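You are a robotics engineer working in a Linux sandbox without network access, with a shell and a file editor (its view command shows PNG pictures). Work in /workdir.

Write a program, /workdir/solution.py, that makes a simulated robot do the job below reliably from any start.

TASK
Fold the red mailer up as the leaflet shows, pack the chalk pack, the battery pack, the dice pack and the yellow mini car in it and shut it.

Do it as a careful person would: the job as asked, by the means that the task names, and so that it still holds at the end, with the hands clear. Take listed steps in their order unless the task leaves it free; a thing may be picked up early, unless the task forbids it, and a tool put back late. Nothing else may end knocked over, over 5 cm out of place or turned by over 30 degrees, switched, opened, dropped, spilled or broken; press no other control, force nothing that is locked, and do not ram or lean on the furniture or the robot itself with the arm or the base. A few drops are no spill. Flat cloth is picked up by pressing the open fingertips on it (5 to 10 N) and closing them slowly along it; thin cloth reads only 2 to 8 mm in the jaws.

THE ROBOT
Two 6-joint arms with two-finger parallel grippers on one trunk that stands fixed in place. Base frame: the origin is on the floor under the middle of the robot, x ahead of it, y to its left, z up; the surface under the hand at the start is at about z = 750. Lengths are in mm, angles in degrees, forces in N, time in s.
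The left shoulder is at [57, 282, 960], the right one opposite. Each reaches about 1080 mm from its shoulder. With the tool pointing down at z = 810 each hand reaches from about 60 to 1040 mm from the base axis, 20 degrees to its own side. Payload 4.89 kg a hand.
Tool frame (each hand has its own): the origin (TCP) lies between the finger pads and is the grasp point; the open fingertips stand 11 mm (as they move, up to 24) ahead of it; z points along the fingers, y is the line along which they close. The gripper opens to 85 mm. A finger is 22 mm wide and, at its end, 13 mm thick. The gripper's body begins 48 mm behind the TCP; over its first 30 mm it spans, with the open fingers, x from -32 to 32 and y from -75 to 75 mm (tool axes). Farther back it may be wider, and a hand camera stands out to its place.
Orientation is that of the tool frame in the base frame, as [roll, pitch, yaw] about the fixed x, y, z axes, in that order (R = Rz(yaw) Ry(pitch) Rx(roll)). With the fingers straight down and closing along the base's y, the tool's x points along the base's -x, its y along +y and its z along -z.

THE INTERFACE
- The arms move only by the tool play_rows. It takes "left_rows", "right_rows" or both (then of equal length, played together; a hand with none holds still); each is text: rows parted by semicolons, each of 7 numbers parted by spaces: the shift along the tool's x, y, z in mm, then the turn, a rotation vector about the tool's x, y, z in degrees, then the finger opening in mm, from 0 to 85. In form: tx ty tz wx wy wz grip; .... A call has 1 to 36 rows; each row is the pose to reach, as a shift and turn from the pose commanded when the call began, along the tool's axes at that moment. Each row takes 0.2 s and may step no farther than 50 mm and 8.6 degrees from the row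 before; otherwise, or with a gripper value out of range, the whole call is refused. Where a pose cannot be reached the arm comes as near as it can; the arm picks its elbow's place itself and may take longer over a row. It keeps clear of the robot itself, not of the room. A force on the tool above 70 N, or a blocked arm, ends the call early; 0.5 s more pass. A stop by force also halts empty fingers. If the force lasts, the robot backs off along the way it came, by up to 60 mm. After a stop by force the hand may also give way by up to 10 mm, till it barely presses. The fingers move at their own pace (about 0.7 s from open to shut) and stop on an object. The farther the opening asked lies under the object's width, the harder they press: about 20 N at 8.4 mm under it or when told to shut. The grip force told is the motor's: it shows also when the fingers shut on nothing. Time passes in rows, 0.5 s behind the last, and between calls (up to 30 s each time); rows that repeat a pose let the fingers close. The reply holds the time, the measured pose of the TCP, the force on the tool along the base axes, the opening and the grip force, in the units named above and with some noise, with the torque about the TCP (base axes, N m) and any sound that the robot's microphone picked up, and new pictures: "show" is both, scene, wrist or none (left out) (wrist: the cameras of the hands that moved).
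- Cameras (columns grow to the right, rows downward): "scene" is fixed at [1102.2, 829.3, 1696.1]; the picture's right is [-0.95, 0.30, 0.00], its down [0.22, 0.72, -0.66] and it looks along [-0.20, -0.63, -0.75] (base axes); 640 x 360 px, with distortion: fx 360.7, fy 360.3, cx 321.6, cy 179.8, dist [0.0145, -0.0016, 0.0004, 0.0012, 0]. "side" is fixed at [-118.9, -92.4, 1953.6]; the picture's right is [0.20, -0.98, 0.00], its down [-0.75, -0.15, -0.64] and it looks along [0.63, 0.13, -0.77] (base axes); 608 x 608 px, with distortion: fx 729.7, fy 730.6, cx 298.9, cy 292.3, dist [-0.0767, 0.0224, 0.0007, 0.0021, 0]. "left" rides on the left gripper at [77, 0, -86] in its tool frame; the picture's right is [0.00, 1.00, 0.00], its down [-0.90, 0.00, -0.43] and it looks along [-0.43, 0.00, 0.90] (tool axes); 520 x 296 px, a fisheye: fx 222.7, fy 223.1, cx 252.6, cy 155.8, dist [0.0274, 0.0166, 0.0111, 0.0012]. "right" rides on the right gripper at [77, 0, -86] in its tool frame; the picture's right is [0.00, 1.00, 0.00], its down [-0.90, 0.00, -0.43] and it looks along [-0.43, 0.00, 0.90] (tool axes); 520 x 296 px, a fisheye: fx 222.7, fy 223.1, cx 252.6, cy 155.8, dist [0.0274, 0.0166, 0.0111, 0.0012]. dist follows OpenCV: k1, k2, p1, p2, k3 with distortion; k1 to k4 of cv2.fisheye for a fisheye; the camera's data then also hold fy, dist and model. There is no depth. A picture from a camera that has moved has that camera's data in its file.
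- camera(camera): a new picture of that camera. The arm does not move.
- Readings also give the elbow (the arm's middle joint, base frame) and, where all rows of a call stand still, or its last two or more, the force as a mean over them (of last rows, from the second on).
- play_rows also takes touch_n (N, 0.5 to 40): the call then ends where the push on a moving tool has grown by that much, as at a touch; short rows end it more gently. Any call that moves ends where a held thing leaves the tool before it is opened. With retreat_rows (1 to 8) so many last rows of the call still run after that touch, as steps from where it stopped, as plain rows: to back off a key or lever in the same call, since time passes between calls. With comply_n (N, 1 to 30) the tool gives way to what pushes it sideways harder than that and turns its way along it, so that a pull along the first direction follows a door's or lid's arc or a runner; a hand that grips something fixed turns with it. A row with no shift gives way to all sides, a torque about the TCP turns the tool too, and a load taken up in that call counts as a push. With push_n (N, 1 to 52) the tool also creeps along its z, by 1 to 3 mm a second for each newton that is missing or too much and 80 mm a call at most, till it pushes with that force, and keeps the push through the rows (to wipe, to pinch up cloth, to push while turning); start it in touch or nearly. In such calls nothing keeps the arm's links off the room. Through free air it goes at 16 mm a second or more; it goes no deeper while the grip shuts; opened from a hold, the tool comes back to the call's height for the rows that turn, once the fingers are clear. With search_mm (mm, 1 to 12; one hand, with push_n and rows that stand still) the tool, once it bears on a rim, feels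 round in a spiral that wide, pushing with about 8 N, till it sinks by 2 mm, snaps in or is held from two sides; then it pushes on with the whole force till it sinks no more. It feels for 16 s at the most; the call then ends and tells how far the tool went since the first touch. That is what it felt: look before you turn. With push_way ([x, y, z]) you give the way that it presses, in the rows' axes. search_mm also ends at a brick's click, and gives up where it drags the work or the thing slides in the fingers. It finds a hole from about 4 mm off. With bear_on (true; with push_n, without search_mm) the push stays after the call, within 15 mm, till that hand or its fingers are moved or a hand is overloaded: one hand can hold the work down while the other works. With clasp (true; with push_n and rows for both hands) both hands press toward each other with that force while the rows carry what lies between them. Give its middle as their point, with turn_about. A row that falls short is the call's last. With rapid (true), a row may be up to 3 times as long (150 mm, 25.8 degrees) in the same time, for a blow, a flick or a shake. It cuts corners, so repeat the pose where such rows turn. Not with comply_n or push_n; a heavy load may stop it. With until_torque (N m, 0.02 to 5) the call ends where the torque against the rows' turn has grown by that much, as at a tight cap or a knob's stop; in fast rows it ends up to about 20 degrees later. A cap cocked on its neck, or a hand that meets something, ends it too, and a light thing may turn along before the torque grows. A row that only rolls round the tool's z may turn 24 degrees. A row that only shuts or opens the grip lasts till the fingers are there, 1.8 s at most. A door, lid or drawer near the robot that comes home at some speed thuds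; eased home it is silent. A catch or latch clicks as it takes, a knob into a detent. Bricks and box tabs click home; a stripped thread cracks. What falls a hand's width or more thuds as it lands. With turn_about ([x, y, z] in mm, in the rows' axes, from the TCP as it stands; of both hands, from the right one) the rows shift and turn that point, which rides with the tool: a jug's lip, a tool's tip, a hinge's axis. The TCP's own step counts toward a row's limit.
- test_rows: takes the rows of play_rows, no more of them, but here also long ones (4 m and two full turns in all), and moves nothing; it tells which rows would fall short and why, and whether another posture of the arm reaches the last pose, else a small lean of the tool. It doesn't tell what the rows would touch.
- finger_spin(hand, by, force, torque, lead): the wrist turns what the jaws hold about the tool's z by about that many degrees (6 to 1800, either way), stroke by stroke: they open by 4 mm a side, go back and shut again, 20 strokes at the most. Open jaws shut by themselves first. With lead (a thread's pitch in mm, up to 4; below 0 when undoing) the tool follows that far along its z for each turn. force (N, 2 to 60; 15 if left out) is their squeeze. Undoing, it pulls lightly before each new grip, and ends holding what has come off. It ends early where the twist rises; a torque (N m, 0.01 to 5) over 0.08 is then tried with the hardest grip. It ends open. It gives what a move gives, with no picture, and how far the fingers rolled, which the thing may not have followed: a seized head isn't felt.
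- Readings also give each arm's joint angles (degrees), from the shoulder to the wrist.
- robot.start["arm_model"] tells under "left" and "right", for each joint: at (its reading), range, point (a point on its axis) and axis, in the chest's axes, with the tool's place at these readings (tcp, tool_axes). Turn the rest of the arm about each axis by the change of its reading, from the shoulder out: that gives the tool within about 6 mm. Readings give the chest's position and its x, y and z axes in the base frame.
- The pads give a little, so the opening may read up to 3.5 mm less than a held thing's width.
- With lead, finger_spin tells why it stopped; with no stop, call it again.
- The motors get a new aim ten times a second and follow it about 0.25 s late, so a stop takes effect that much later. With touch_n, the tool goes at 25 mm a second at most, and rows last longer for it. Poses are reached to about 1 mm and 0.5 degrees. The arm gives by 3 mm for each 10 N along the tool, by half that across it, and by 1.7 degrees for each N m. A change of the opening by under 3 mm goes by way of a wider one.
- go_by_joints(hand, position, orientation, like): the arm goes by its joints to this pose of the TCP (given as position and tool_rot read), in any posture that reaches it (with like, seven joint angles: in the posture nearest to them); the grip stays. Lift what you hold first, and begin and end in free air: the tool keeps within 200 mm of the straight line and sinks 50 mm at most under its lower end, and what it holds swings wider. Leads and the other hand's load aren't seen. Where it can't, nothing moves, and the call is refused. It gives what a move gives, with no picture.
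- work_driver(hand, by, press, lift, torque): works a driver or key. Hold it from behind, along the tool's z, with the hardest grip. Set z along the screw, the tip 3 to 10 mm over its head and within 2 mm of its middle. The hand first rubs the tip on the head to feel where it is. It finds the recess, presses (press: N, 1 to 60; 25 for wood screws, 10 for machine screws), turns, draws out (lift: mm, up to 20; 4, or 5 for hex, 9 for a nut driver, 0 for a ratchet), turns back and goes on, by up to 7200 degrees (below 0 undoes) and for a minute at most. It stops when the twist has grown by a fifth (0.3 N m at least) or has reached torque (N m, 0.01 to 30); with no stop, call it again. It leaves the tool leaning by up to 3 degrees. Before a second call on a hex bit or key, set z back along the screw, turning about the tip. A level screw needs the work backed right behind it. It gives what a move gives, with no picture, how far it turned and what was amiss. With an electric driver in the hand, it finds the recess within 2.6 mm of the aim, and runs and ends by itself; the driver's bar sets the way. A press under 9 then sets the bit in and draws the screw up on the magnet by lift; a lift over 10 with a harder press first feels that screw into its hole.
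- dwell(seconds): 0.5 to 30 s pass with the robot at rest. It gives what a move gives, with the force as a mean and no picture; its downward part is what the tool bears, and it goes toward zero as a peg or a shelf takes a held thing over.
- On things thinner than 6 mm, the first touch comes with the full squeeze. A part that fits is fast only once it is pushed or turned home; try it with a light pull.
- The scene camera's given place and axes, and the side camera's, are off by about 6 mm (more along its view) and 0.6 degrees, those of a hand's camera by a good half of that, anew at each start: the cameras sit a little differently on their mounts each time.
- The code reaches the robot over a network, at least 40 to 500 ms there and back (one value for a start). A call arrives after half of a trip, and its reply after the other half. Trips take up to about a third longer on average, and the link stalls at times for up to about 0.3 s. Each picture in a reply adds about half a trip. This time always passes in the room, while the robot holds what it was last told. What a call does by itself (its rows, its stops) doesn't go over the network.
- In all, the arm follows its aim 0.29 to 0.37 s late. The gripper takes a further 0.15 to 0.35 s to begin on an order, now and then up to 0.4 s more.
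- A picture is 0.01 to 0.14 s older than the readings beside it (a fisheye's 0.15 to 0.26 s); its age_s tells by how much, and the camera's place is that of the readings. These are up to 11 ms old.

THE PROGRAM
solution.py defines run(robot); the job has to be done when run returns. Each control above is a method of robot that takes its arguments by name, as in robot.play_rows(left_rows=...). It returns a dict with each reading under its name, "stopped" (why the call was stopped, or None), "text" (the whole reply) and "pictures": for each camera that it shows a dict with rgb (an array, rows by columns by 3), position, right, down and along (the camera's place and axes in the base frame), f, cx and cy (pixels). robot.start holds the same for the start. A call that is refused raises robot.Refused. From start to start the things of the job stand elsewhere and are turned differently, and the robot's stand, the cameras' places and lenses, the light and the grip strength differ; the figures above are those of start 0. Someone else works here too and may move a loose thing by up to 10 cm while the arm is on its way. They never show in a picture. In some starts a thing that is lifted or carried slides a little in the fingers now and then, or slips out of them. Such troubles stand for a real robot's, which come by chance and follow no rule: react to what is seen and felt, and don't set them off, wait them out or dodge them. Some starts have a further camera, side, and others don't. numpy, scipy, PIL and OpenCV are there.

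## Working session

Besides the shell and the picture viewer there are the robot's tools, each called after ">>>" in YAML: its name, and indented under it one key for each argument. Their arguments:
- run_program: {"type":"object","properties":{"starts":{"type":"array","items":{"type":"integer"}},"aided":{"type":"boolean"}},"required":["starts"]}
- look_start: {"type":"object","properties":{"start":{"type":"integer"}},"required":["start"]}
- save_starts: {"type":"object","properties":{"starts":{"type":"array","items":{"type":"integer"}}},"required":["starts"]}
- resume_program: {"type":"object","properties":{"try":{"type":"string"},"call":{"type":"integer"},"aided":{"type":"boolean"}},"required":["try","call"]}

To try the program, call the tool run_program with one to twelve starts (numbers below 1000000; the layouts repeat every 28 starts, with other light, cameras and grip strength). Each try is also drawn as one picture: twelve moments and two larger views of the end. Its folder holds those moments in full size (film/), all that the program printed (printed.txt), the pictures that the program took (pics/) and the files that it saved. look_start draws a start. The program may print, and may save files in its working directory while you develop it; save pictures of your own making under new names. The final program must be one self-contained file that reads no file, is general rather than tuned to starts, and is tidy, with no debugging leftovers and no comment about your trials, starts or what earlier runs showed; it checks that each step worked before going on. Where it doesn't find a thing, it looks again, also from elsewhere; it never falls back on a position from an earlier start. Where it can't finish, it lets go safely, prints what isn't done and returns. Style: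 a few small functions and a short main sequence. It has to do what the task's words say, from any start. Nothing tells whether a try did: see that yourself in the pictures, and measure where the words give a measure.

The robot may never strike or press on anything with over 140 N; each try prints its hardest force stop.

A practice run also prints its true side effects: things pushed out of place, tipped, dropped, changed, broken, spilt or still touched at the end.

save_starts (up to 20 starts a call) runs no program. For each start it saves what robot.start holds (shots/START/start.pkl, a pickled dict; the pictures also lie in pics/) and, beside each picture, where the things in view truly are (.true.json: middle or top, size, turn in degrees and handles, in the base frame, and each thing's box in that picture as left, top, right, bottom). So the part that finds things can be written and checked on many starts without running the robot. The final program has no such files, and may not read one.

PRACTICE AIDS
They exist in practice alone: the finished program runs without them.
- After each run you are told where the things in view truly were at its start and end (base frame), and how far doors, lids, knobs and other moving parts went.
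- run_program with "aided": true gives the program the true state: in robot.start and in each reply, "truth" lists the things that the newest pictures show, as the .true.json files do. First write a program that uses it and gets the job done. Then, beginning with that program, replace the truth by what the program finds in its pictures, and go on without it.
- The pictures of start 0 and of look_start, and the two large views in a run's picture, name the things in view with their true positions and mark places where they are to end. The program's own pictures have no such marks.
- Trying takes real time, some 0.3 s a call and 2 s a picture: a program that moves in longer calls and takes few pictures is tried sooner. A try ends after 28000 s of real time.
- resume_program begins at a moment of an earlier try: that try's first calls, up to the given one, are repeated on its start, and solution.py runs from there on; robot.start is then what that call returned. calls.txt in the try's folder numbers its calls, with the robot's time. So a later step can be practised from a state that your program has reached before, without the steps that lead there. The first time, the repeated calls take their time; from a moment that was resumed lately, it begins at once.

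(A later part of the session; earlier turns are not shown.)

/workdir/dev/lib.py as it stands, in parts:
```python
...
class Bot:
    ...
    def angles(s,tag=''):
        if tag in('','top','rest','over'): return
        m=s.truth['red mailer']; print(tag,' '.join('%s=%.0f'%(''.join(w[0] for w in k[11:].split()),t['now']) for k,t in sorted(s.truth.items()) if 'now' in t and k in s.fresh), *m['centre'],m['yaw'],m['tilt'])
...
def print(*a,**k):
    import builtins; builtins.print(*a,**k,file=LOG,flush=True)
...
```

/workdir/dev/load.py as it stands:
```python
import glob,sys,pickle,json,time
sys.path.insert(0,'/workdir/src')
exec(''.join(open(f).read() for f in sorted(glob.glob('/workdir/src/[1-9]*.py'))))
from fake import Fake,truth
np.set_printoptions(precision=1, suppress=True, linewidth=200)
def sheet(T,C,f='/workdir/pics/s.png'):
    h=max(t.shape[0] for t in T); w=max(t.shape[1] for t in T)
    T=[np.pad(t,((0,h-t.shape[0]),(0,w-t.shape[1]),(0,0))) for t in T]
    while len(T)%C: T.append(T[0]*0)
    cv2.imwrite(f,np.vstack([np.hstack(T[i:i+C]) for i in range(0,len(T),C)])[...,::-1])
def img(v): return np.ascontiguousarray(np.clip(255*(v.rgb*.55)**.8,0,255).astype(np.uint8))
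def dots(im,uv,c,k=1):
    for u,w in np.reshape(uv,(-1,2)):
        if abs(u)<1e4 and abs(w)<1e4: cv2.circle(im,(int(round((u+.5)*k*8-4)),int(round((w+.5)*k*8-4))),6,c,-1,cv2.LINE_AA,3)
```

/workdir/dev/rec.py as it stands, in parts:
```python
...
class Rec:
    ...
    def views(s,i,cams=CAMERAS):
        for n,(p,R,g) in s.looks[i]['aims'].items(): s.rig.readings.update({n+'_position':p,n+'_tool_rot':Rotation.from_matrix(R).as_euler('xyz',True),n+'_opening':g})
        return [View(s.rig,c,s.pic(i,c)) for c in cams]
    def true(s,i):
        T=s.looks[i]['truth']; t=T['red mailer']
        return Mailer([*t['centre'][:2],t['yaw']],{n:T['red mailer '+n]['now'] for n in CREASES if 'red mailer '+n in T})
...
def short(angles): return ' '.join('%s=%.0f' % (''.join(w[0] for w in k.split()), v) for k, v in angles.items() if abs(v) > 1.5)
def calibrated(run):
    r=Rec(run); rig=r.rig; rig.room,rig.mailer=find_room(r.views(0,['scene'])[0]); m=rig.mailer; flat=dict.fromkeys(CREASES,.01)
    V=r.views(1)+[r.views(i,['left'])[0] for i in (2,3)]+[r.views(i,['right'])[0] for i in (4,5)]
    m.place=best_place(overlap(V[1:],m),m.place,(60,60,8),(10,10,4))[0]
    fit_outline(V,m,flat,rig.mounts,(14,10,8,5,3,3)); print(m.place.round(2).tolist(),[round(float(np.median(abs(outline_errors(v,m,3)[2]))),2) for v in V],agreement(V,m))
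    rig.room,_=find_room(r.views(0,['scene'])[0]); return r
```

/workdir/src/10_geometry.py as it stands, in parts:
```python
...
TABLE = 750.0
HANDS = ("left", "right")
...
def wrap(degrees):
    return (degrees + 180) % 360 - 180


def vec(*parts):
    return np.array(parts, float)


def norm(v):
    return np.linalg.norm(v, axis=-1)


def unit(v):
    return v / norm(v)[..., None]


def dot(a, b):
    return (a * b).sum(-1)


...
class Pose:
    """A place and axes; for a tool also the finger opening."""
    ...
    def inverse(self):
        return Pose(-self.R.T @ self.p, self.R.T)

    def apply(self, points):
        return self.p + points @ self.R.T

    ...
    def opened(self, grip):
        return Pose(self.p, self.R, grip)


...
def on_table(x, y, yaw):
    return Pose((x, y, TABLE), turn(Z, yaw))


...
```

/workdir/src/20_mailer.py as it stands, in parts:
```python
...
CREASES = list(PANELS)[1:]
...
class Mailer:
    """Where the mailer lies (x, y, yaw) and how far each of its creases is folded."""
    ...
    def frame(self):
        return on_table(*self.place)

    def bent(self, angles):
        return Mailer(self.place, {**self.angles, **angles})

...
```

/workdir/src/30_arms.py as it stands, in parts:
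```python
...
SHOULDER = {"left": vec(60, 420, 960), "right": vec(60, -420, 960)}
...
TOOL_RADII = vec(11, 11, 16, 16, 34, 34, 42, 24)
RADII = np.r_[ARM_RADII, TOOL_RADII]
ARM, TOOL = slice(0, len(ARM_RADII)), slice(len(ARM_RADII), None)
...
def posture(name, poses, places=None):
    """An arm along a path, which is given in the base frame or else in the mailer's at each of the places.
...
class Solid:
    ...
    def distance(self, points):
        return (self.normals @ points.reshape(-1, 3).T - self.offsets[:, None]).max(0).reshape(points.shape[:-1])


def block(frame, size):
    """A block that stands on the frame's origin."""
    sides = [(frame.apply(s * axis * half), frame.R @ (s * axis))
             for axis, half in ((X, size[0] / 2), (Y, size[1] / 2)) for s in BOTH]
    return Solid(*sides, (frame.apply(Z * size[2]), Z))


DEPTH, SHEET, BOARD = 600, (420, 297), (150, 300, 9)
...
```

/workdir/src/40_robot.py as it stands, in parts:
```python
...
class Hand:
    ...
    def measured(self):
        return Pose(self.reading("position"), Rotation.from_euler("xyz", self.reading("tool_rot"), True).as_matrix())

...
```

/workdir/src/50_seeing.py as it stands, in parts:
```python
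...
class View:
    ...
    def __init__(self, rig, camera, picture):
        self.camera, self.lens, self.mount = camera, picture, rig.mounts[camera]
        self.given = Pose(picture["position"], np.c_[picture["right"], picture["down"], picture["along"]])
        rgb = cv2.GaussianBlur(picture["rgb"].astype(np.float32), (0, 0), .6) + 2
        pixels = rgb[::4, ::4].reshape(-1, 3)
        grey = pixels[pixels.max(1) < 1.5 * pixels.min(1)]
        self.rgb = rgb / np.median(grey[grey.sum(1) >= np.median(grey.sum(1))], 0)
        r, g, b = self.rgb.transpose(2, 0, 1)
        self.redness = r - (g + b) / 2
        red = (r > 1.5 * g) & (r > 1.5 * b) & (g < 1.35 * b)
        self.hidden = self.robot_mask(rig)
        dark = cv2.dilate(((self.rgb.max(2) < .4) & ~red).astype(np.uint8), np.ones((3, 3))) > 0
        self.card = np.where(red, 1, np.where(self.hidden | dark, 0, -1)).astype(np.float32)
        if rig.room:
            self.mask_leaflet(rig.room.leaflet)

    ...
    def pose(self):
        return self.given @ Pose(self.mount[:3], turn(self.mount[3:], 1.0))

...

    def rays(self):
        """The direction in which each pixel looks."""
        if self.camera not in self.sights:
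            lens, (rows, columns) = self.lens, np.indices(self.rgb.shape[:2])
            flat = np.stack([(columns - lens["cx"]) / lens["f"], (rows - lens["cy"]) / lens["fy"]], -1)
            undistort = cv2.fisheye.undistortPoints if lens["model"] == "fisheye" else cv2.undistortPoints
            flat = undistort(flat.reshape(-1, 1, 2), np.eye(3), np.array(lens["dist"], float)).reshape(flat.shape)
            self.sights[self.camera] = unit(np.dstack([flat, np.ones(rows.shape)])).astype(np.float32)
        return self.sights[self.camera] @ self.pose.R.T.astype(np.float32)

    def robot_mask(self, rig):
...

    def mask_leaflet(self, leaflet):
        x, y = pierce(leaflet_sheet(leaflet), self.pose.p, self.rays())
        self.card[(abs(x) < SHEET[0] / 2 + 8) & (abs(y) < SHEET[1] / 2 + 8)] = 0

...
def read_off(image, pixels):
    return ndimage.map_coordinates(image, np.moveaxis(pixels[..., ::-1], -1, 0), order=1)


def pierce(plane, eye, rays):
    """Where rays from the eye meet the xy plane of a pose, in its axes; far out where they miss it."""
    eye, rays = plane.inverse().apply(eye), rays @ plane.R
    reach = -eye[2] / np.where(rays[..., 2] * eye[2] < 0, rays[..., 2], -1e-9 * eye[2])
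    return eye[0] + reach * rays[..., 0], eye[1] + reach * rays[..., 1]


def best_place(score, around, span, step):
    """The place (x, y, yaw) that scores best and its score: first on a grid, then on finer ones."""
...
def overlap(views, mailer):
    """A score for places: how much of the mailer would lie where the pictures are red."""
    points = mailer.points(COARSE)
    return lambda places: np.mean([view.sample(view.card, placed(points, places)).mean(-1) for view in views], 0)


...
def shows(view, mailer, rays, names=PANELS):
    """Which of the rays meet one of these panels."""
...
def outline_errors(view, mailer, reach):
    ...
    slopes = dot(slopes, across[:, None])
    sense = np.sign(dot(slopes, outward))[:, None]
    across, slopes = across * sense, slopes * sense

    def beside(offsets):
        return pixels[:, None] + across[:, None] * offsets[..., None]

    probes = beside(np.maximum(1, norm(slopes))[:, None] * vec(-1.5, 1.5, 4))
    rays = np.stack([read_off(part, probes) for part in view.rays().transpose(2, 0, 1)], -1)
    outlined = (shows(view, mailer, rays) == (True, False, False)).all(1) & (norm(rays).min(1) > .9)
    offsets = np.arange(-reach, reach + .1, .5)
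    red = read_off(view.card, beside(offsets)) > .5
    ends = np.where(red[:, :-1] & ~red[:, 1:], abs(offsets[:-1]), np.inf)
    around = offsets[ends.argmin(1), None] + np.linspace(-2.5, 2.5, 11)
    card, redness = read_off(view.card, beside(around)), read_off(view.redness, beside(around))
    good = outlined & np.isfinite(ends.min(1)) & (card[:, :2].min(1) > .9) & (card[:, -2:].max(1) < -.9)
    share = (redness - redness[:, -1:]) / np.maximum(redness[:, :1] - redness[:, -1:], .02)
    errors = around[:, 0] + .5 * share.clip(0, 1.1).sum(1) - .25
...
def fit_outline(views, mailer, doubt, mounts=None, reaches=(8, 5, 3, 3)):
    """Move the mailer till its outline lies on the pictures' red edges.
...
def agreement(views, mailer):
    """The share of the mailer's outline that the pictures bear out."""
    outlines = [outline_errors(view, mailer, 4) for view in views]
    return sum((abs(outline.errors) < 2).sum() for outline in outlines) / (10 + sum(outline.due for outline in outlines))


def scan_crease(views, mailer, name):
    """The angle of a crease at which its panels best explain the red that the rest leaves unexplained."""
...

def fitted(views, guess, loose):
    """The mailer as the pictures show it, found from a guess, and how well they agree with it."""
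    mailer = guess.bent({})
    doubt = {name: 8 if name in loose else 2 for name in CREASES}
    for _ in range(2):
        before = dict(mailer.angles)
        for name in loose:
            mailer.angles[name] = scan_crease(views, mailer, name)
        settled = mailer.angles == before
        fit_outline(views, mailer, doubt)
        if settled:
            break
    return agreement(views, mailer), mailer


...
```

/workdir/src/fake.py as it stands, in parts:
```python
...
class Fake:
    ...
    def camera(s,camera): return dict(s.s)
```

View /workdir/pics/s.png

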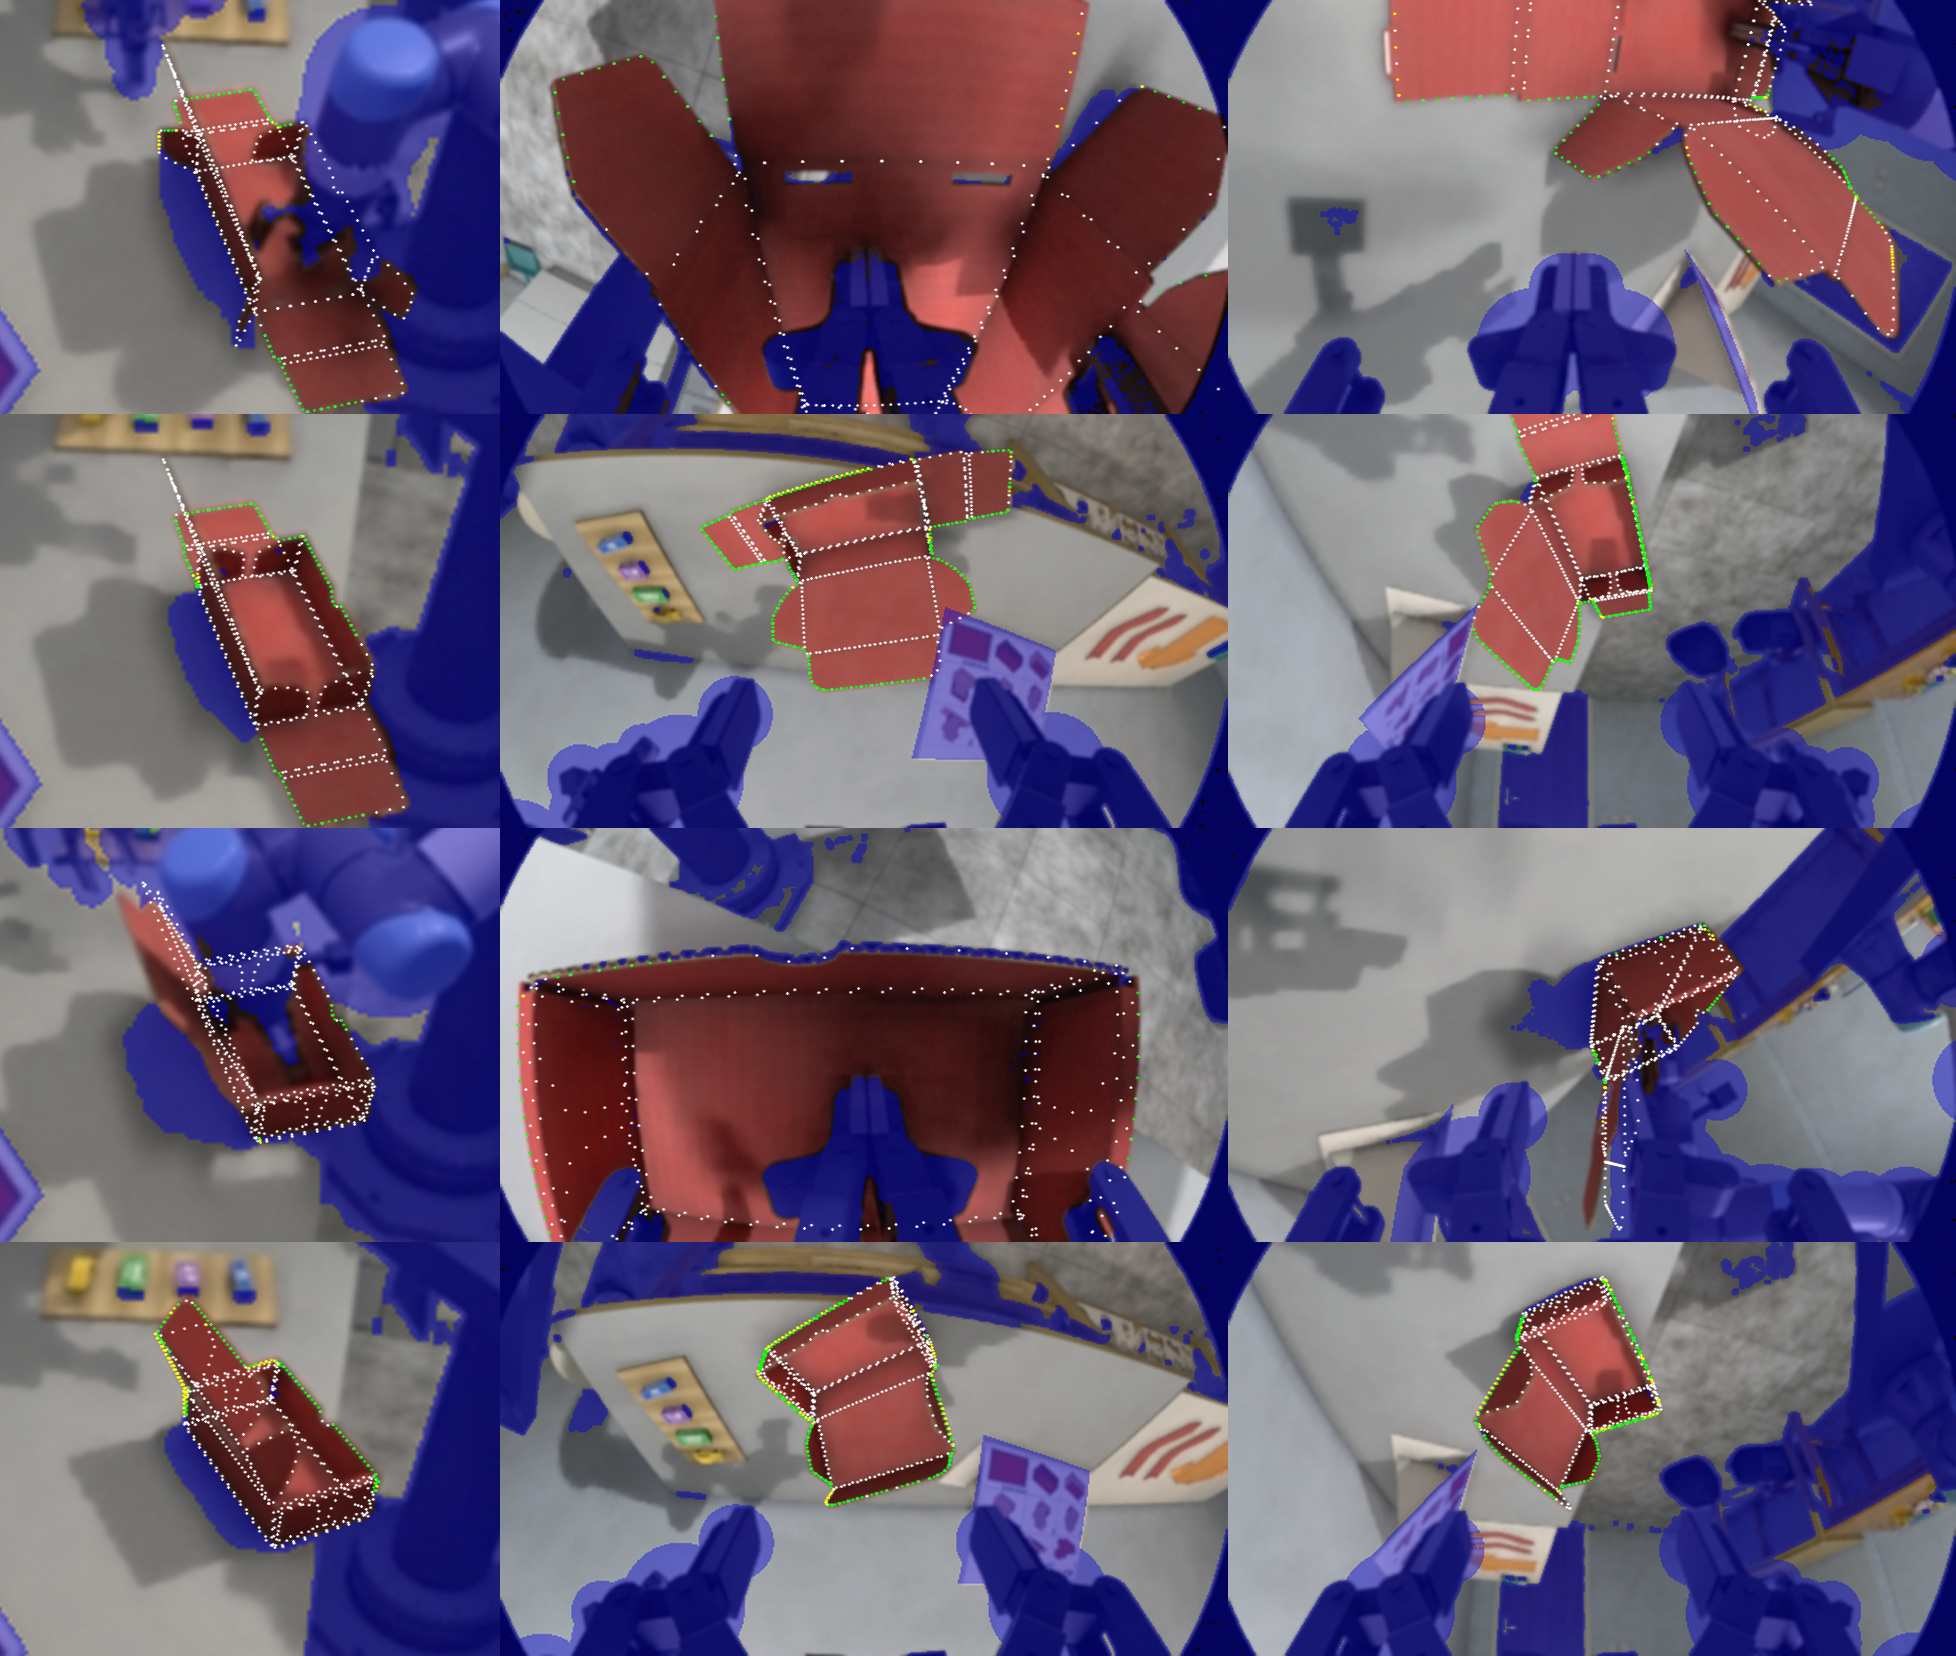

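```bash
cd /workdir/src; python3 - <<'E'
s=open('50_seeing.py').read()
s=s.replace('''        self.hidden = self.robot_mask(rig)
        dark = cv2.dilate(((self.rgb.max(2) < .4) & ~red).astype(np.uint8), np.ones((3, 3))) > 0
        self.card = np.where(red, 1, np.where(self.hidden | dark, 0, -1)).astype(np.float32)
''','''        self.hidden, near_robot = self.robot_masks(rig)
        dark = (self.rgb.max(2) < np.where(near_robot, .45, .15)) & ~red
        self.card = np.where(red, 1, np.where(self.hidden | ndimage.binary_dilation(dark), 0, -1)).astype(np.float32)
''')
i=s.index('    def rays(self)'); j=s.index('    def mask_leaflet')
s=s[:i]+'''    def rays(self, pixels=None):
        """The direction in which these pixels look, or all; none beyond the picture."""
        if self.camera not in self.sights:
            lens, (rows, columns) = self.lens, np.indices(self.rgb.shape[:2])
            flat = np.stack([(columns - lens["cx"]) / lens["f"], (rows - lens["cy"]) / lens["fy"]], -1)
            undistort = cv2.fisheye.undistortPoints if lens["model"] == "fisheye" else cv2.undistortPoints
            flat = undistort(flat.reshape(-1, 1, 2), np.eye(3), np.array(lens["dist"], float)).reshape(flat.shape)
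            self.sights[self.camera] = unit(np.dstack([flat, np.ones(rows.shape)])).transpose(2, 0, 1).astype(np.float32)
        parts = [part if pixels is None else read_off(part, pixels) for part in self.sights[self.camera]]
        return np.stack(parts, -1) @ self.pose.R.T.astype(np.float32)

    def robot_masks(self, rig):
        """Where the picture shows the arms, and where it might."""
        def cover(balls, radii):
            balls = (balls - self.pose.p).astype(np.float32)
            mask = (rays @ balls.T > np.sqrt(np.maximum(0, dot(balls, balls) - radii ** 2))).any(-1)
            return cv2.resize(mask.astype(np.uint8), self.rgb.shape[1::-1], interpolation=cv2.INTER_NEAREST) > 0

        rays, sure, maybe = self.rays()[::2, ::2], False, False
        for name, hand in rig.hands.items():
            balls = posture(name, [hand.measured().opened(min(hand.opening, 85))]).balls[0, 0]
            if name == self.camera:
                sure, maybe = sure | cover(balls[TOOL][:4], TOOL_RADII[:4]), maybe | cover(balls[TOOL][:6], TOOL_RADII[:6] + 25)
            else:
                sure, maybe = sure | cover(balls, RADII + 6), maybe | cover(balls, RADII + 35)
            sure |= cover(SHOULDER[name] - np.outer((0, 70, 140), Z), np.full(3, 80))
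        return sure, maybe

'''+s[j:]
s=s.replace("    rays = np.stack([read_off(part, probes) for part in view.rays().transpose(2, 0, 1)], -1)\n","    rays = view.rays(probes)\n")
i=s.index('def fitted(')
s=s[:i]+'''def misfit(views, mailer):
    """The area that is red in the pictures but not in the model, or the other way round."""
    middle, area = mailer.frame.apply(vec(0, 60, 30)), 0
    for view in views:
        rays, card = view.rays()[::3, ::3], view.card[::3, ::3]
        near = (card != 0) & (norm(np.cross(rays, middle - view.pose.p)) < 450)
        wrong = shows(view, mailer, rays[near]) != (card[near] > 0)
        area += wrong.sum() * (3 * norm(middle - view.pose.p) / view.lens["f"]) ** 2
    return area


def measure_mailer(views, guesses, loose):
    """The mailer as the pictures show it, and how well they agree with it.

    Earlier guesses and simpler readings of the pictures are kept unless a later one fits clearly better.
    """
    def fitted(guess, scan):
        mailer = guess.bent({})
        doubt = {name: 10 if name in loose else 3 if abs(angle) > 3 else .5 for name, angle in guess.angles.items()}
        for _ in range(2 if scan else 0):
            for name in loose:
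                mailer.angles[name] = scan_crease(views, mailer, name)
        fit_outline(views, mailer, doubt)
        return mailer

    def searched(guess):
        return Mailer(best_place(overlap(views, guess), guess.place, (140, 140, 40), (20, 20, 10))[0], guess.angles)

    best, least, share = None, np.inf, 0
    for search, good_enough in ((False, .85), (True, .6)):
        for guess in guesses:
            if share < good_enough:
                start = searched(guess) if search else guess
                for scan in (False, True)[:1 + bool(loose)]:
                    mailer = fitted(start, scan)
                    area = misfit(views, mailer)
                    if area < .93 * least - 200:
                        best, least, share = mailer, area, agreement(views, mailer)
    return best, share
'''
open('50_seeing.py','w').write(s)
E
cd ../dev; cat > t_trk.py <<'E'
from rec import *
r=calibrated(sys.argv[1]); m=r.rig.mailer; rng=np.random.default_rng(0); out={}; settled=dict(m.angles); blind=len(sys.argv)>2
for i in range(6,len(r.looks)):
    V=r.views(i); T=r.true(i); t=time.time(); P=r.true(i-1)
    exp={n:T.angles[n]+rng.uniform(-8,8)*('top' not in n) for n in CREASES if abs(T.angles[n]-settled[n])>12}
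    place=T.place+rng.uniform(-5,5,3) if norm(T.place-P.place)>30 else m.place
    G=[Mailer(place,{**settled,**exp})]*bool(exp)+[Mailer(place,settled)]
    if blind: G=G[::-1]
    m,q=measure_mailer(V,G,list(exp)); out[i]=(m.place,m.angles); settled.update({n:m.angles[n] for n in exp})
    if 'survey' in r.looks[i]['by'] or exp or norm((m.place-T.place))>2.2 or q<.6:
      print(i,r.looks[i]['by'].replace('look/','')[:11].ljust(11),'%.1fs q%.2f'%(time.time()-t,q),m.place-T.place,' '.join('%s%s=%.0f(%.0f)'%('*'*(n in exp),''.join(w[0] for w in n.split()),m.angles[n],T.angles[n]) for n in CREASES if abs(m.angles[n]-T.angles[n])>5 or n in exp))
E
python3 t_trk.py 043_start19 > /tmp/a.txt & python3 t_trk.py 043_start75 1 >/tmp/b.txt; wait; cat /tmp/a.txt /tmp/b.txt
```

```text
[684.8, 69.43, -166.28] [0.21, 0.27, 0.31, 0.28, 0.33, 0.35, 0.38] 0.9869952087611226
9 scoop       1.5s q0.83 [ 0.1  0.8 -0.4] *fw=18(18)
10 survey/run  2.2s q0.97 [-0.8 -1.2 -0.2] *fw=46(48)
13 scoop       1.1s q0.53 [-2.1 -1.6  0.2] l=0(9)
14 fold_back   1.9s q0.69 [-2.1 -1.5  0.2] *bw=24(18) l=0(10)
15 survey/run  1.6s q0.92 [-0.8 -0.7  0.1] *bw=92(93) *l=-14(-16) *rbe=-44(-40) *lbe=-39(-40)
16 survey/run  0.7s q0.92 [-0.8 -0.5 -0.3] 
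19 survey/run  4.0s q0.84 [ 0.3 -0.9 -0. ] *fw=91(92) *rfe=-32(-32) *lfe=-28(-32)
21 fold_ears   0.5s q0.77 [-1.2 -2.4 -0.4] 
22 fold_ears   2.5s q0.72 [-0.5 -0.8 -0.2] fw=91(85) *rfe=84(91)
23 survey/run  1.7s q0.90 [-0.5 -0.7 -0.2] rfe=84(91) *rbe=90(89)
26 fold_ears   4.1s q0.85 [ 0.2 -0.5 -0.5] rfe=84(91) *lfe=84(89)
27 survey/run  2.0s q0.92 [-0.2 -0.4 -0.1] rfe=84(91) lfe=84(89) *lbe=87(86)
29 nip         0.7s q0.66 [-0.4  2.3 -0.2] rfe=84(91) lfe=84(89)
30 scoop       0.6s q0.70 [ 0.7  2.4 -0.1] rfe=84(91) lfe=84(89) liw=0(9)
31 roll_side   6.4s q0.59 [-0.4  0.5  0.1] rfe=84(91) lfe=84(89) *low=48(46) liw=0(10)
33 survey/run  2.3s q0.91 [-0.8 -1.3 -0.1] rfe=84(91) lfe=83(90) *low=88(90) *lwt=96(93) *liw=79(86)
37 roll_side   2.9s q0.63 [ 1.9 -1.3 -2.1] rfe=84(91) *row=47(46) riw=0(8) lfe=84(90) liw=79(86)
39 survey/run  2.1s q0.89 [-0.  -0.7 -0.5] *row=87(90) *rwt=94(93) *riw=89(87) lfe=83(90) liw=79(86)
42 survey/run  2.6s q0.90 [-0.3 -0.2  0. ] *rlw=93(95) lfe=82(90) liw=79(87)
43 survey/run  1.3s q0.81 [ 0.4 -0.3 -0.2] rfe=84(90) liw=79(87)
45 fold_wing   3.0s q0.77 [-1.1 -2.  -0.9] *l=-33(-28) rfe=84(90) lfe=84(90) liw=79(87)
46 survey/run  5.3s q0.83 [ 1.1 -0.6  0.4] *l=-20(-19) *llw=95(96) liw=79(87)
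49 survey/run  3.9s q0.85 [ 0.  -1.3 -0. ] *tf=57(59) liw=79(87)
51 pack/run    0.9s q0.87 [-0.7 -2.6  0.7] rfe=84(90) liw=79(87)
52 pack/run    0.9s q0.73 [-0.8 -2.1  0.4] l=-25(-19) rfe=84(90) liw=79(87)
53 pack/run    0.7s q0.88 [-0.6 -2.3  0.7] l=-25(-19) rfe=84(90) liw=79(87)
54 pack/run    1.2s q0.77 [-0.7 -2.1  0.3] l=-24(-19) rfe=84(90) liw=79(87)
55 pack/run    0.7s q0.87 [-0.6 -2.3  0.7] rfe=84(90) liw=79(87)
57 pack/run    0.7s q0.86 [-0.7 -2.3  0.7] l=-25(-19) rfe=84(90) liw=79(87)
58 survey/pack 0.7s q0.82 [-0.2 -1.4  0.1] rfe=84(90) liw=79(87)
61 shut_lid    3.5s q0.71 [-0.5 -0.6  0.2] *l=42(45) rfe=84(90) lfe=84(90) liw=79(86)
64 shut_lid    3.1s q0.74 [-3.4  0.3  0.6] *l=88(87) *tf=24(23) rfe=84(90) lfe=84(90) liw=79(86)
65 survey/run  4.3s q0.84 [-1.5 -0.7  0.1] *l=52(53) lfe=84(90) liw=79(86)
68 shut_lid    2.6s q0.67 [-1.   0.2  0.8] *tf=42(43) rfe=84(90) lfe=84(90) liw=79(86)
71 shut_lid    2.8s q0.79 [-4.   0.2  0.1] *l=88(87) *tf=24(24) rfe=84(90) lfe=84(90) liw=79(86)
72 survey/run  4.3s q0.84 [-0.8 -0.4  0. ] *l=54(54) rfe=84(90) lfe=84(90) liw=79(86)
[685.53, 70.51, -166.3] [0.2, 0.2, 0.18, 0.24, 0.25, 0.24, 0.29] 0.9857433808553971
8 scoop       1.1s q0.86 [-0.9  0.6  0.3] *fw=14(14)
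9 survey/run  2.3s q0.97 [0.3 0.4 0.3] *fw=48(49)
13 fold_back   1.9s q0.79 [-0.4  0.  -0.1] *bw=25(19) l=0(10)
14 survey/run  1.8s q0.93 [-0.2 -0.3 -0.2] *bw=92(94) *l=-14(-17) *rbe=-44(-42) *lbe=-39(-42)
15 survey/run  0.7s q0.95 [ 0.2  0.1 -0.3] 
18 survey/run  1.9s q0.96 [0.2 0.4 0.3] *fw=93(93) *rfe=-34(-35) *lfe=-33(-35)
21 fold_ears   1.0s q0.91 [0.9 0.5 0.3] *rfe=-34(89)
22 survey/run  1.3s q0.94 [0.6 0.4 0.2] *rfe=35(89) *rbe=84(86)
23 perform     1.8s q0.91 [0.6 0.8 0.2] *rfe=31(89)
24 fold_ears   1.2s q0.88 [-0.6  1.   0.1] *rfe=35(89)
25 fold_ears   2.3s q0.89 [ 0.8  1.1 -0. ] *rfe=85(89) *lfe=90(91)
26 survey/run  1.6s q0.95 [ 0.2 -0.   0.3] *lbe=90(89)
30 roll_side   2.4s q0.63 [0.5 0.6 0. ] fw=93(87) *low=47(46) liw=0(9)
32 survey/run  1.8s q0.91 [0.5 0.4 0.2] *low=119(90) *lwt=-1(94) *liw=-1(86)
33 perform     2.3s q0.92 [1.  0.6 0.1] *low=119(90) *lwt=-1(94) *liw=-1(86)
34 nip         3.0s q0.81 [-0.1  0.2 -0. ] fw=93(87) *low=88(90) *lwt=94(94) *liw=89(86)
36 roll_side   2.9s q0.68 [-0.2 -0.2 -0.1] fw=93(87) *row=53(46) rwt=0(6) riw=0(8)
38 survey/run  2.6s q0.88 [ 0.4 -0.6 -0.2] rbe=84(90) *row=113(90) *rwt=-0(93) *riw=-0(87)
39 perform     2.0s q0.87 [ 0.2  0.5 -0.3] rbe=84(90) *row=113(90) *rwt=-0(93) *riw=-0(87)
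40 fold_wing   3.3s q0.77 [-0.5 -0.1 -0.6] rbe=84(89) *row=92(90) *rwt=86(93) *riw=1(87)
41 survey/run  1.9s q0.85 [ 0.7  0.2 -0.4] rbe=84(89) *rlw=37(98) rwt=86(92) *riw=1(87)
42 survey/run  2.7s q0.91 [ 0.3 -0.2  0.1] rbe=84(89) *rlw=96(98) rwt=85(92) *riw=-8(87)
43 perform     2.4s q0.88 [-0.2 -0.6  0.3] rbe=84(89) rwt=86(92) *riw=-8(87)
44 fold_wing   4.5s q0.76 [-0.7 -0.6  0.2] bw=90(85) rbe=84(89) rwt=86(92) *riw=-8(87)
45 survey/run  2.6s q0.89 [ 0.3  0.1 -0.1] rwt=85(92) *riw=-18(87) *llw=98(98)
46 perform     4.7s q0.84 [-0.6 -0.8  0.2] rbe=83(89) rwt=86(92) *riw=-18(87)
47 fold_tuck   2.2s q0.88 [ 0.6 -0.   0.3] rbe=84(89) rwt=86(92) *riw=-18(87)
48 survey/run  3.8s q0.88 [-0.2 -1.2  0.3] *tf=58(60) rbe=84(89) rwt=86(92) *riw=81(87)
57 survey/pack 0.8s q0.88 [-0.6 -0.6  0.2] rbe=84(89) rwt=86(92) riw=81(87)
60 shut_lid    3.0s q0.79 [-1.1  0.2 -0.3] fw=93(87) *l=43(43) rbe=84(89) rwt=86(92) riw=81(88)
63 shut_lid    2.1s q0.85 [-1.5  0.5 -0.9] fw=93(87) *l=88(87) *tf=11(14) rbe=84(89) rwt=86(92) riw=81(88)
64 survey/run  2.2s q0.88 [-0.9  1.4  0.1] *l=57(54) tf=14(22) rwt=86(92) riw=81(88)
65 perform     1.2s q0.80 [-0.2  2.2  0.2] tf=12(22) rbe=84(89) rwt=86(92) riw=81(88)
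67 shut_lid    2.6s q0.80 [-0.8 -0.  -0.7] fw=92(87) *tf=34(37) rbe=84(89) rwt=86(92) riw=81(88)
68 shut_lid    2.6s q0.83 [-0.9 -1.   0. ] *tf=8(10) rbe=84(89) riw=81(88)
69 shut_lid    3.5s q0.63 [-3.   1.7 -1.1] fw=93(87) bw=92(84) *l=58(86) *tf=86(-56) rbe=84(89) riw=81(88)
70 shut_lid    3.0s q0.82 [-2.   0.4 -0.4] fw=93(87) *l=88(91) *tf=2(-8) rbe=84(90) riw=81(88)
71 survey/run  3.2s q0.83 [-0.7  0.6 -0.6] *l=57(56) tf=2(-8) riw=81(88)
```

```bash
cd /workdir/dev; cat > t_dis.py <<'E'
from rec import *
r=calibrated(sys.argv[1]); P=r.true(6)
for i in range(6,len(r.looks)):
    if 'survey' not in r.looks[i]['by']: continue
    V=r.views(i); T=r.true(i); ch=[n for n in CREASES if abs(T.angles[n]-P.angles[n])>14]
    def sc(a,loose):
        m=T.bent(a); fit_outline(V,m,{n:10 if n in loose else 3 if abs(x)>3 else .5 for n,x in m.angles.items()}); return '%.0f/%.2f'%(misfit(V,m),agreement(V,m))
    alts=[(short({n:P.angles[n]+2}),{n:P.angles[n]}) for n in ch if 'wall top' not in n and 'outer' not in n and 'inner' not in n]
    for sd in('left','right'):
        if sd+' outer wall' in ch: alts+=[('strip up',{sd+' outer wall':80,sd+' wall top':0,sd+' inner wall':10}),('half',{sd+' wall top':60,sd+' inner wall':50})]
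    print(i,sc({},ch),[(k,sc(a,ch)) for k,a in alts]); P=T
E
python3 t_dis.py 043_start19 > /tmp/a.txt & python3 t_dis.py 043_start75 >/tmp/b.txt; wait; cat /tmp/a.txt /tmp/b.txt
```

```text
[684.8, 69.43, -166.28] [0.21, 0.27, 0.31, 0.28, 0.33, 0.35, 0.38] 0.9869952087611226
10 10267/0.97 [('fw=2', '10340/0.97')]
15 11621/0.92 [('bw=2', '105992/0.49'), ('l=2', '11733/0.92'), ('rbe=2', '13479/0.88'), ('lbe=2', '14322/0.86')]
16 10403/0.92 []
19 10694/0.85 [('fw=49', '22988/0.75'), ('rfe=2', '12232/0.81'), ('lfe=2', '10732/0.85')]
23 10509/0.90 [('rfe=-30', '12788/0.85'), ('rbe=-38', '14288/0.84')]
27 9229/0.92 [('lfe=-30', '12428/0.87'), ('lbe=-38', '11300/0.88')]
33 7822/0.91 [('strip up', '11883/0.85'), ('half', '7825/0.91')]
39 8279/0.88 [('strip up', '13521/0.82'), ('half', '8279/0.88')]
42 7775/0.89 [('rlw=3', '16799/0.81')]
43 8679/0.81 []
46 7990/0.83 [('llw=2', '13589/0.78')]
49 8161/0.84 [('', '22135/0.73')]
58 30827/0.81 []
65 18262/0.86 [('l=-17', '96092/0.40'), ('tf=61', '18345/0.86')]
72 19479/0.85 []
[685.53, 70.51, -166.3] [0.2, 0.2, 0.18, 0.24, 0.25, 0.24, 0.29] 0.9857433808553971
9 9094/0.97 [('fw=2', '19505/0.81')]
14 11980/0.93 [('bw=2', '106329/0.50'), ('l=2', '11747/0.93'), ('rbe=2', '13851/0.90'), ('lbe=2', '14281/0.88')]
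15 10305/0.96 []
18 10770/0.96 [('fw=50', '24488/0.78'), ('rfe=2', '13258/0.92'), ('lfe=2', '13094/0.90')]
22 10442/0.94 [('rfe=-33', '13151/0.88'), ('rbe=-40', '12889/0.90')]
26 10586/0.96 [('lfe=-33', '13236/0.88'), ('lbe=-40', '12202/0.91')]
32 10009/0.95 [('strip up', '15075/0.88'), ('half', '9762/0.95')]
38 8178/0.92 [('strip up', '11992/0.88'), ('half', '8535/0.92')]
41 8863/0.94 [('rlw=3', '18056/0.84')]
42 6750/0.91 []
45 6866/0.92 [('llw=2', '12862/0.86')]
48 7614/0.89 [('', '23085/0.74')]
57 30339/0.90 []
64 14857/0.92 [('l=-18', '73018/0.55'), ('tf=62', '14748/0.93')]
71 15953/0.87 [('tf=24', '16448/0.86')]
```

```bash
cd /workdir/src; python3 - <<'E'
s=open('50_seeing.py').read()
s=s.replace('''        self.hidden, near_robot''','''        red &= ndimage.binary_erosion(red) | (self.redness > .55 * ndimage.maximum_filter(self.redness, 3))
        self.hidden, near_robot''')
s=s.replace('''    for search, good_enough in ((False, .85), (True, .6)):
        for guess in guesses:
            if share < good_enough:
                start = searched(guess) if search else guess
                for scan in (False, True)[:1 + bool(loose)]:
                    mailer = fitted(start, scan)
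                    area = misfit(views, mailer)
                    if area < .93 * least - 200:
                        best, least, share = mailer, area, agreement(views, mailer)
    return best, share''','''    for starts in (guesses, map(searched, guesses)):
        for guess, scan in itertools.product(starts, (False, True)[:1 + bool(loose)]):
            mailer = fitted(guess, scan)
            area = misfit(views, mailer)
            if area < least - 700:
                best, least, share = mailer, area, agreement(views, mailer)
        if share > .55:
            break
    return best, share''')
open('50_seeing.py','w').write(s)
E
cd ../dev; python3 t_dis.py 043_start19 | head -8; python3 - <<'E'
from rec import *
T=[]
for run,ii in (('043_start19',(51,53,55,57)),('043_start75',(50,52,54,56))):
    r=Rec(run)
    for i in ii: T.append(cv2.resize(img(r.views(i,['right'])[0]),None,fx=.95,fy=.95))
    T+=[cv2.resize(img(v),None,fx=.95,fy=.95) for v in r.views(ii[-1]+1,HANDS)]
sheet(T,4)
E
```

```text
[684.8, 69.43, -166.28] [0.21, 0.27, 0.31, 0.28, 0.33, 0.35, 0.38] 0.9869952087611226
10 9550/0.97 [('fw=2', '13985/0.83')]
15 11071/0.92 [('bw=2', '105450/0.49'), ('l=2', '11093/0.92'), ('rbe=2', '12745/0.89'), ('lbe=2', '13546/0.86')]
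16 9677/0.93 []
19 10350/0.85 [('fw=49', '23026/0.75'), ('rfe=2', '12042/0.81'), ('lfe=2', '10541/0.85')]
23 10129/0.91 [('rfe=-30', '12139/0.85'), ('rbe=-38', '13907/0.84')]
27 9039/0.93 [('lfe=-30', '12352/0.87'), ('lbe=-38', '10957/0.88')]
33 7823/0.91 [('strip up', '11921/0.85'), ('half', '7863/0.91')]
```

View /workdir/pics/s.png

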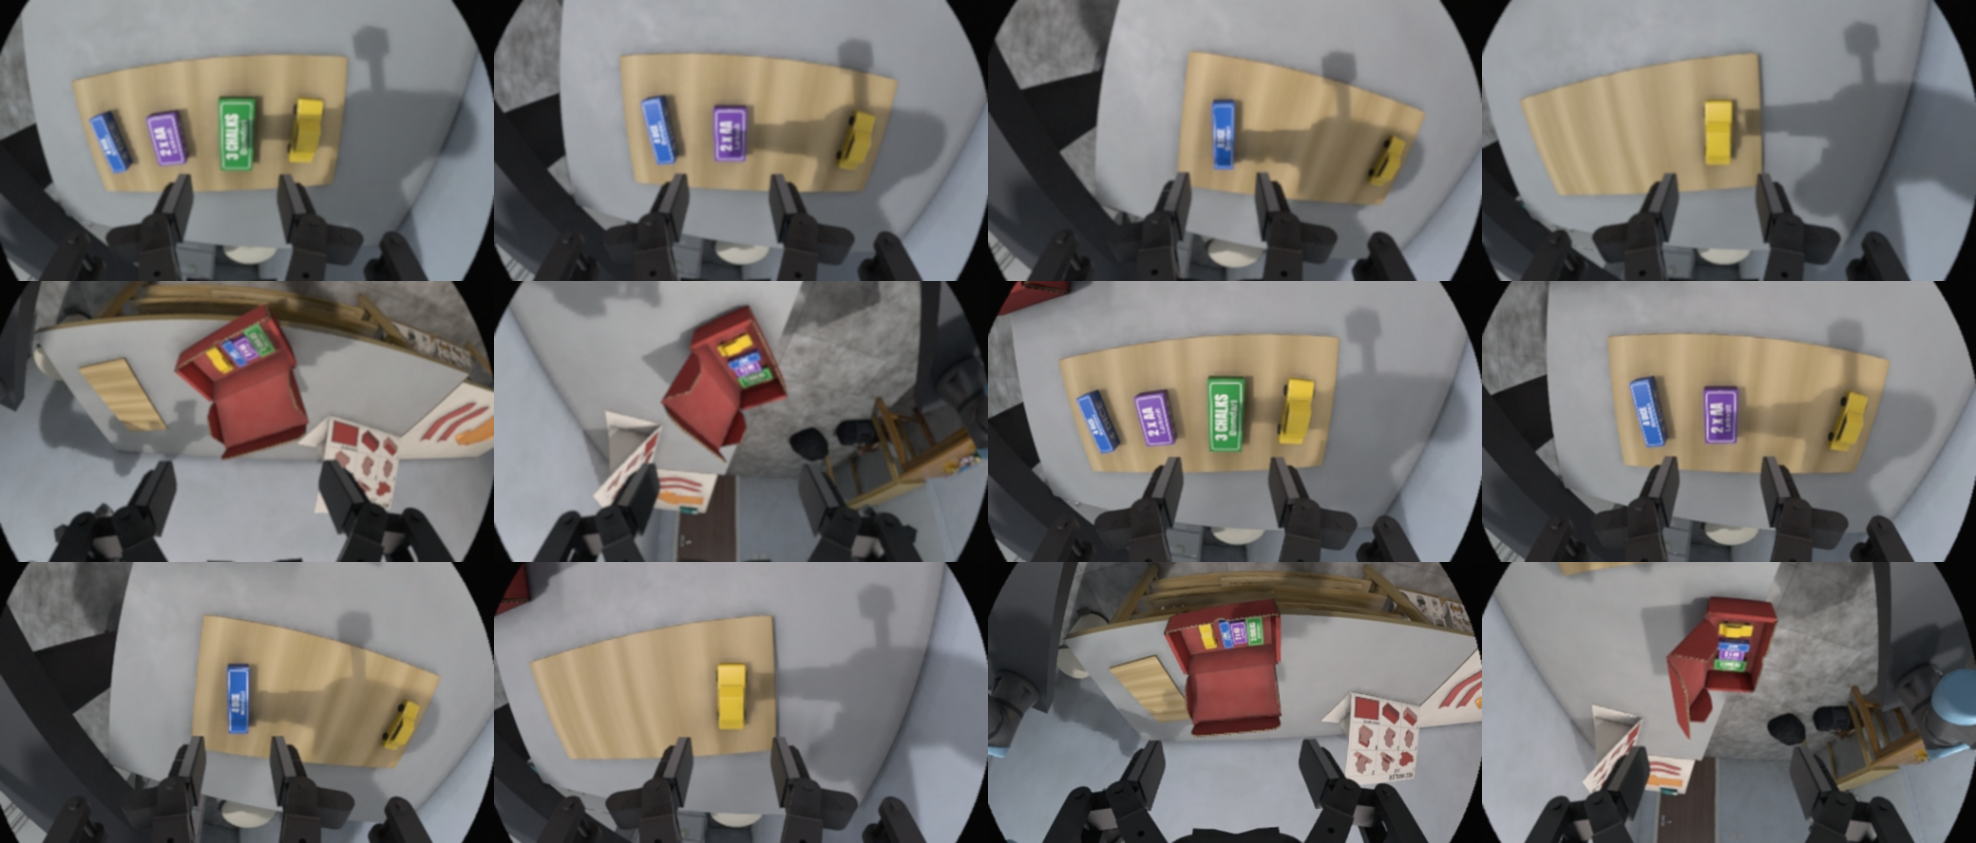

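```bash
cd /workdir/src; cat >> 50_seeing.py <<'E'


# ---------------------------------------------------------------- finding the goods

Good = namedtuple("Good", "name size colour set_down shove_to")
Spot = namedtuple("Spot", "middle yaw width")
GOODS = (Good("chalk pack", (74, 33, 17), lambda r, g, b: (g > 1.25 * r) & (g > 1.15 * b), -30, -61),
         Good("battery pack", (54, 31, 17), lambda r, g, b: (b > 1.3 * g) & (r > 1.1 * g) & (b > r), 0, -28),
         Good("dice pack", (68, 20, 19), lambda r, g, b: (b > 1.45 * g) & (g > 1.15 * r), 20, -2),
         Good("yellow mini car", (68, 29, 21), lambda r, g, b: (g > 2.3 * b) & (g < r) & (r < 1.45 * g), 40, None))


def spot_good(view, room, good):
    """Where this view shows a good on the table or the board, or None."""
    def on_level(pixels, floor):
        level = Pose(Z * (TABLE + floor + .65 * good.size[2]), np.eye(3))
        return np.stack([*pierce(level, view.pose.p, view.rays(pixels)), np.full(len(pixels), TABLE)], -1)

    coloured = good.colour(*view.rgb.transpose(2, 0, 1)) & (view.rgb.max(2) > .2)
    patches, _ = ndimage.label(ndimage.binary_dilation(coloured, iterations=2))
    best = (.3, None)
    for label, box in enumerate(ndimage.find_objects(patches), 1):
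        pixels = (np.argwhere(coloured[box] & (patches[box] == label)) + (box[0].start, box[1].start))[:, ::-1] * 1.0
        middle = on_level(pixels.mean(0)[None], BOARD[2])
        if len(pixels) < 10 or not -12 < on_table(*room.table).inverse().apply(middle[0])[1] < DEPTH:
            continue
        on_board = block(on_table(*room.board), BOARD).distance(middle)[0] < 0
        centre, sides, angle = cv2.minAreaRect(on_level(pixels, BOARD[2] * on_board)[:, :2].astype(np.float32))
        ratios = np.sort(sides)[::-1] / good.size[:2] + 1e-6
        likeness = np.prod(np.minimum(ratios, 1 / ratios))
        if likeness > best[0]:
            best = (likeness, Spot(vec(*centre, TABLE), angle + 90 * (sides[1] > sides[0]), min(sides)))
    return best[1]
E
cd ../dev; cat > t_good.py <<'E'
from rec import *
for run in sys.argv[1:]:
  r=calibrated(run); print(r.rig.room.table,r.rig.room.leaflet,r.rig.room.board)
  for i in [i for i,l in enumerate(r.looks) if 'pack' in l['by']]:
    for v in r.views(i):
        s=''
        for g in GOODS:
            p=spot_good(v,r.rig.room,g); t=r.looks[i]['truth'][g.name]
            s+=' | '+('-'.ljust(22) if p is None else ('%.0f %.0f y%.0f w%.0f d%.0f'%(*(p.middle[:2]-t['centre'][:2]),wrap(2*(p.yaw-t['yaw']))/2,p.width-g.size[1],norm(v.pose.p-p.middle)/10)).ljust(22))
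        print(i,v.camera[0],s)
E
python3 t_good.py 043_start19
```

```text
[684.8, 69.43, -166.28] [0.21, 0.27, 0.31, 0.28, 0.33, 0.35, 0.38] 0.9869952087611226
[ 553.1  200.1 -135.7] [1103.9  296.5 -150.4] [ 486.9 -220.6 -125. ]Traceback (most recent call last):
  File "/workdir/dev/t_good.py", line 8, in <module>
    p=spot_good(v,r.rig.room,g); t=r.looks[i]['truth'][g.name]
  File "<string>", line 903, in spot_good
AttributeError: 'Good' object has no attribute 'colour'
```

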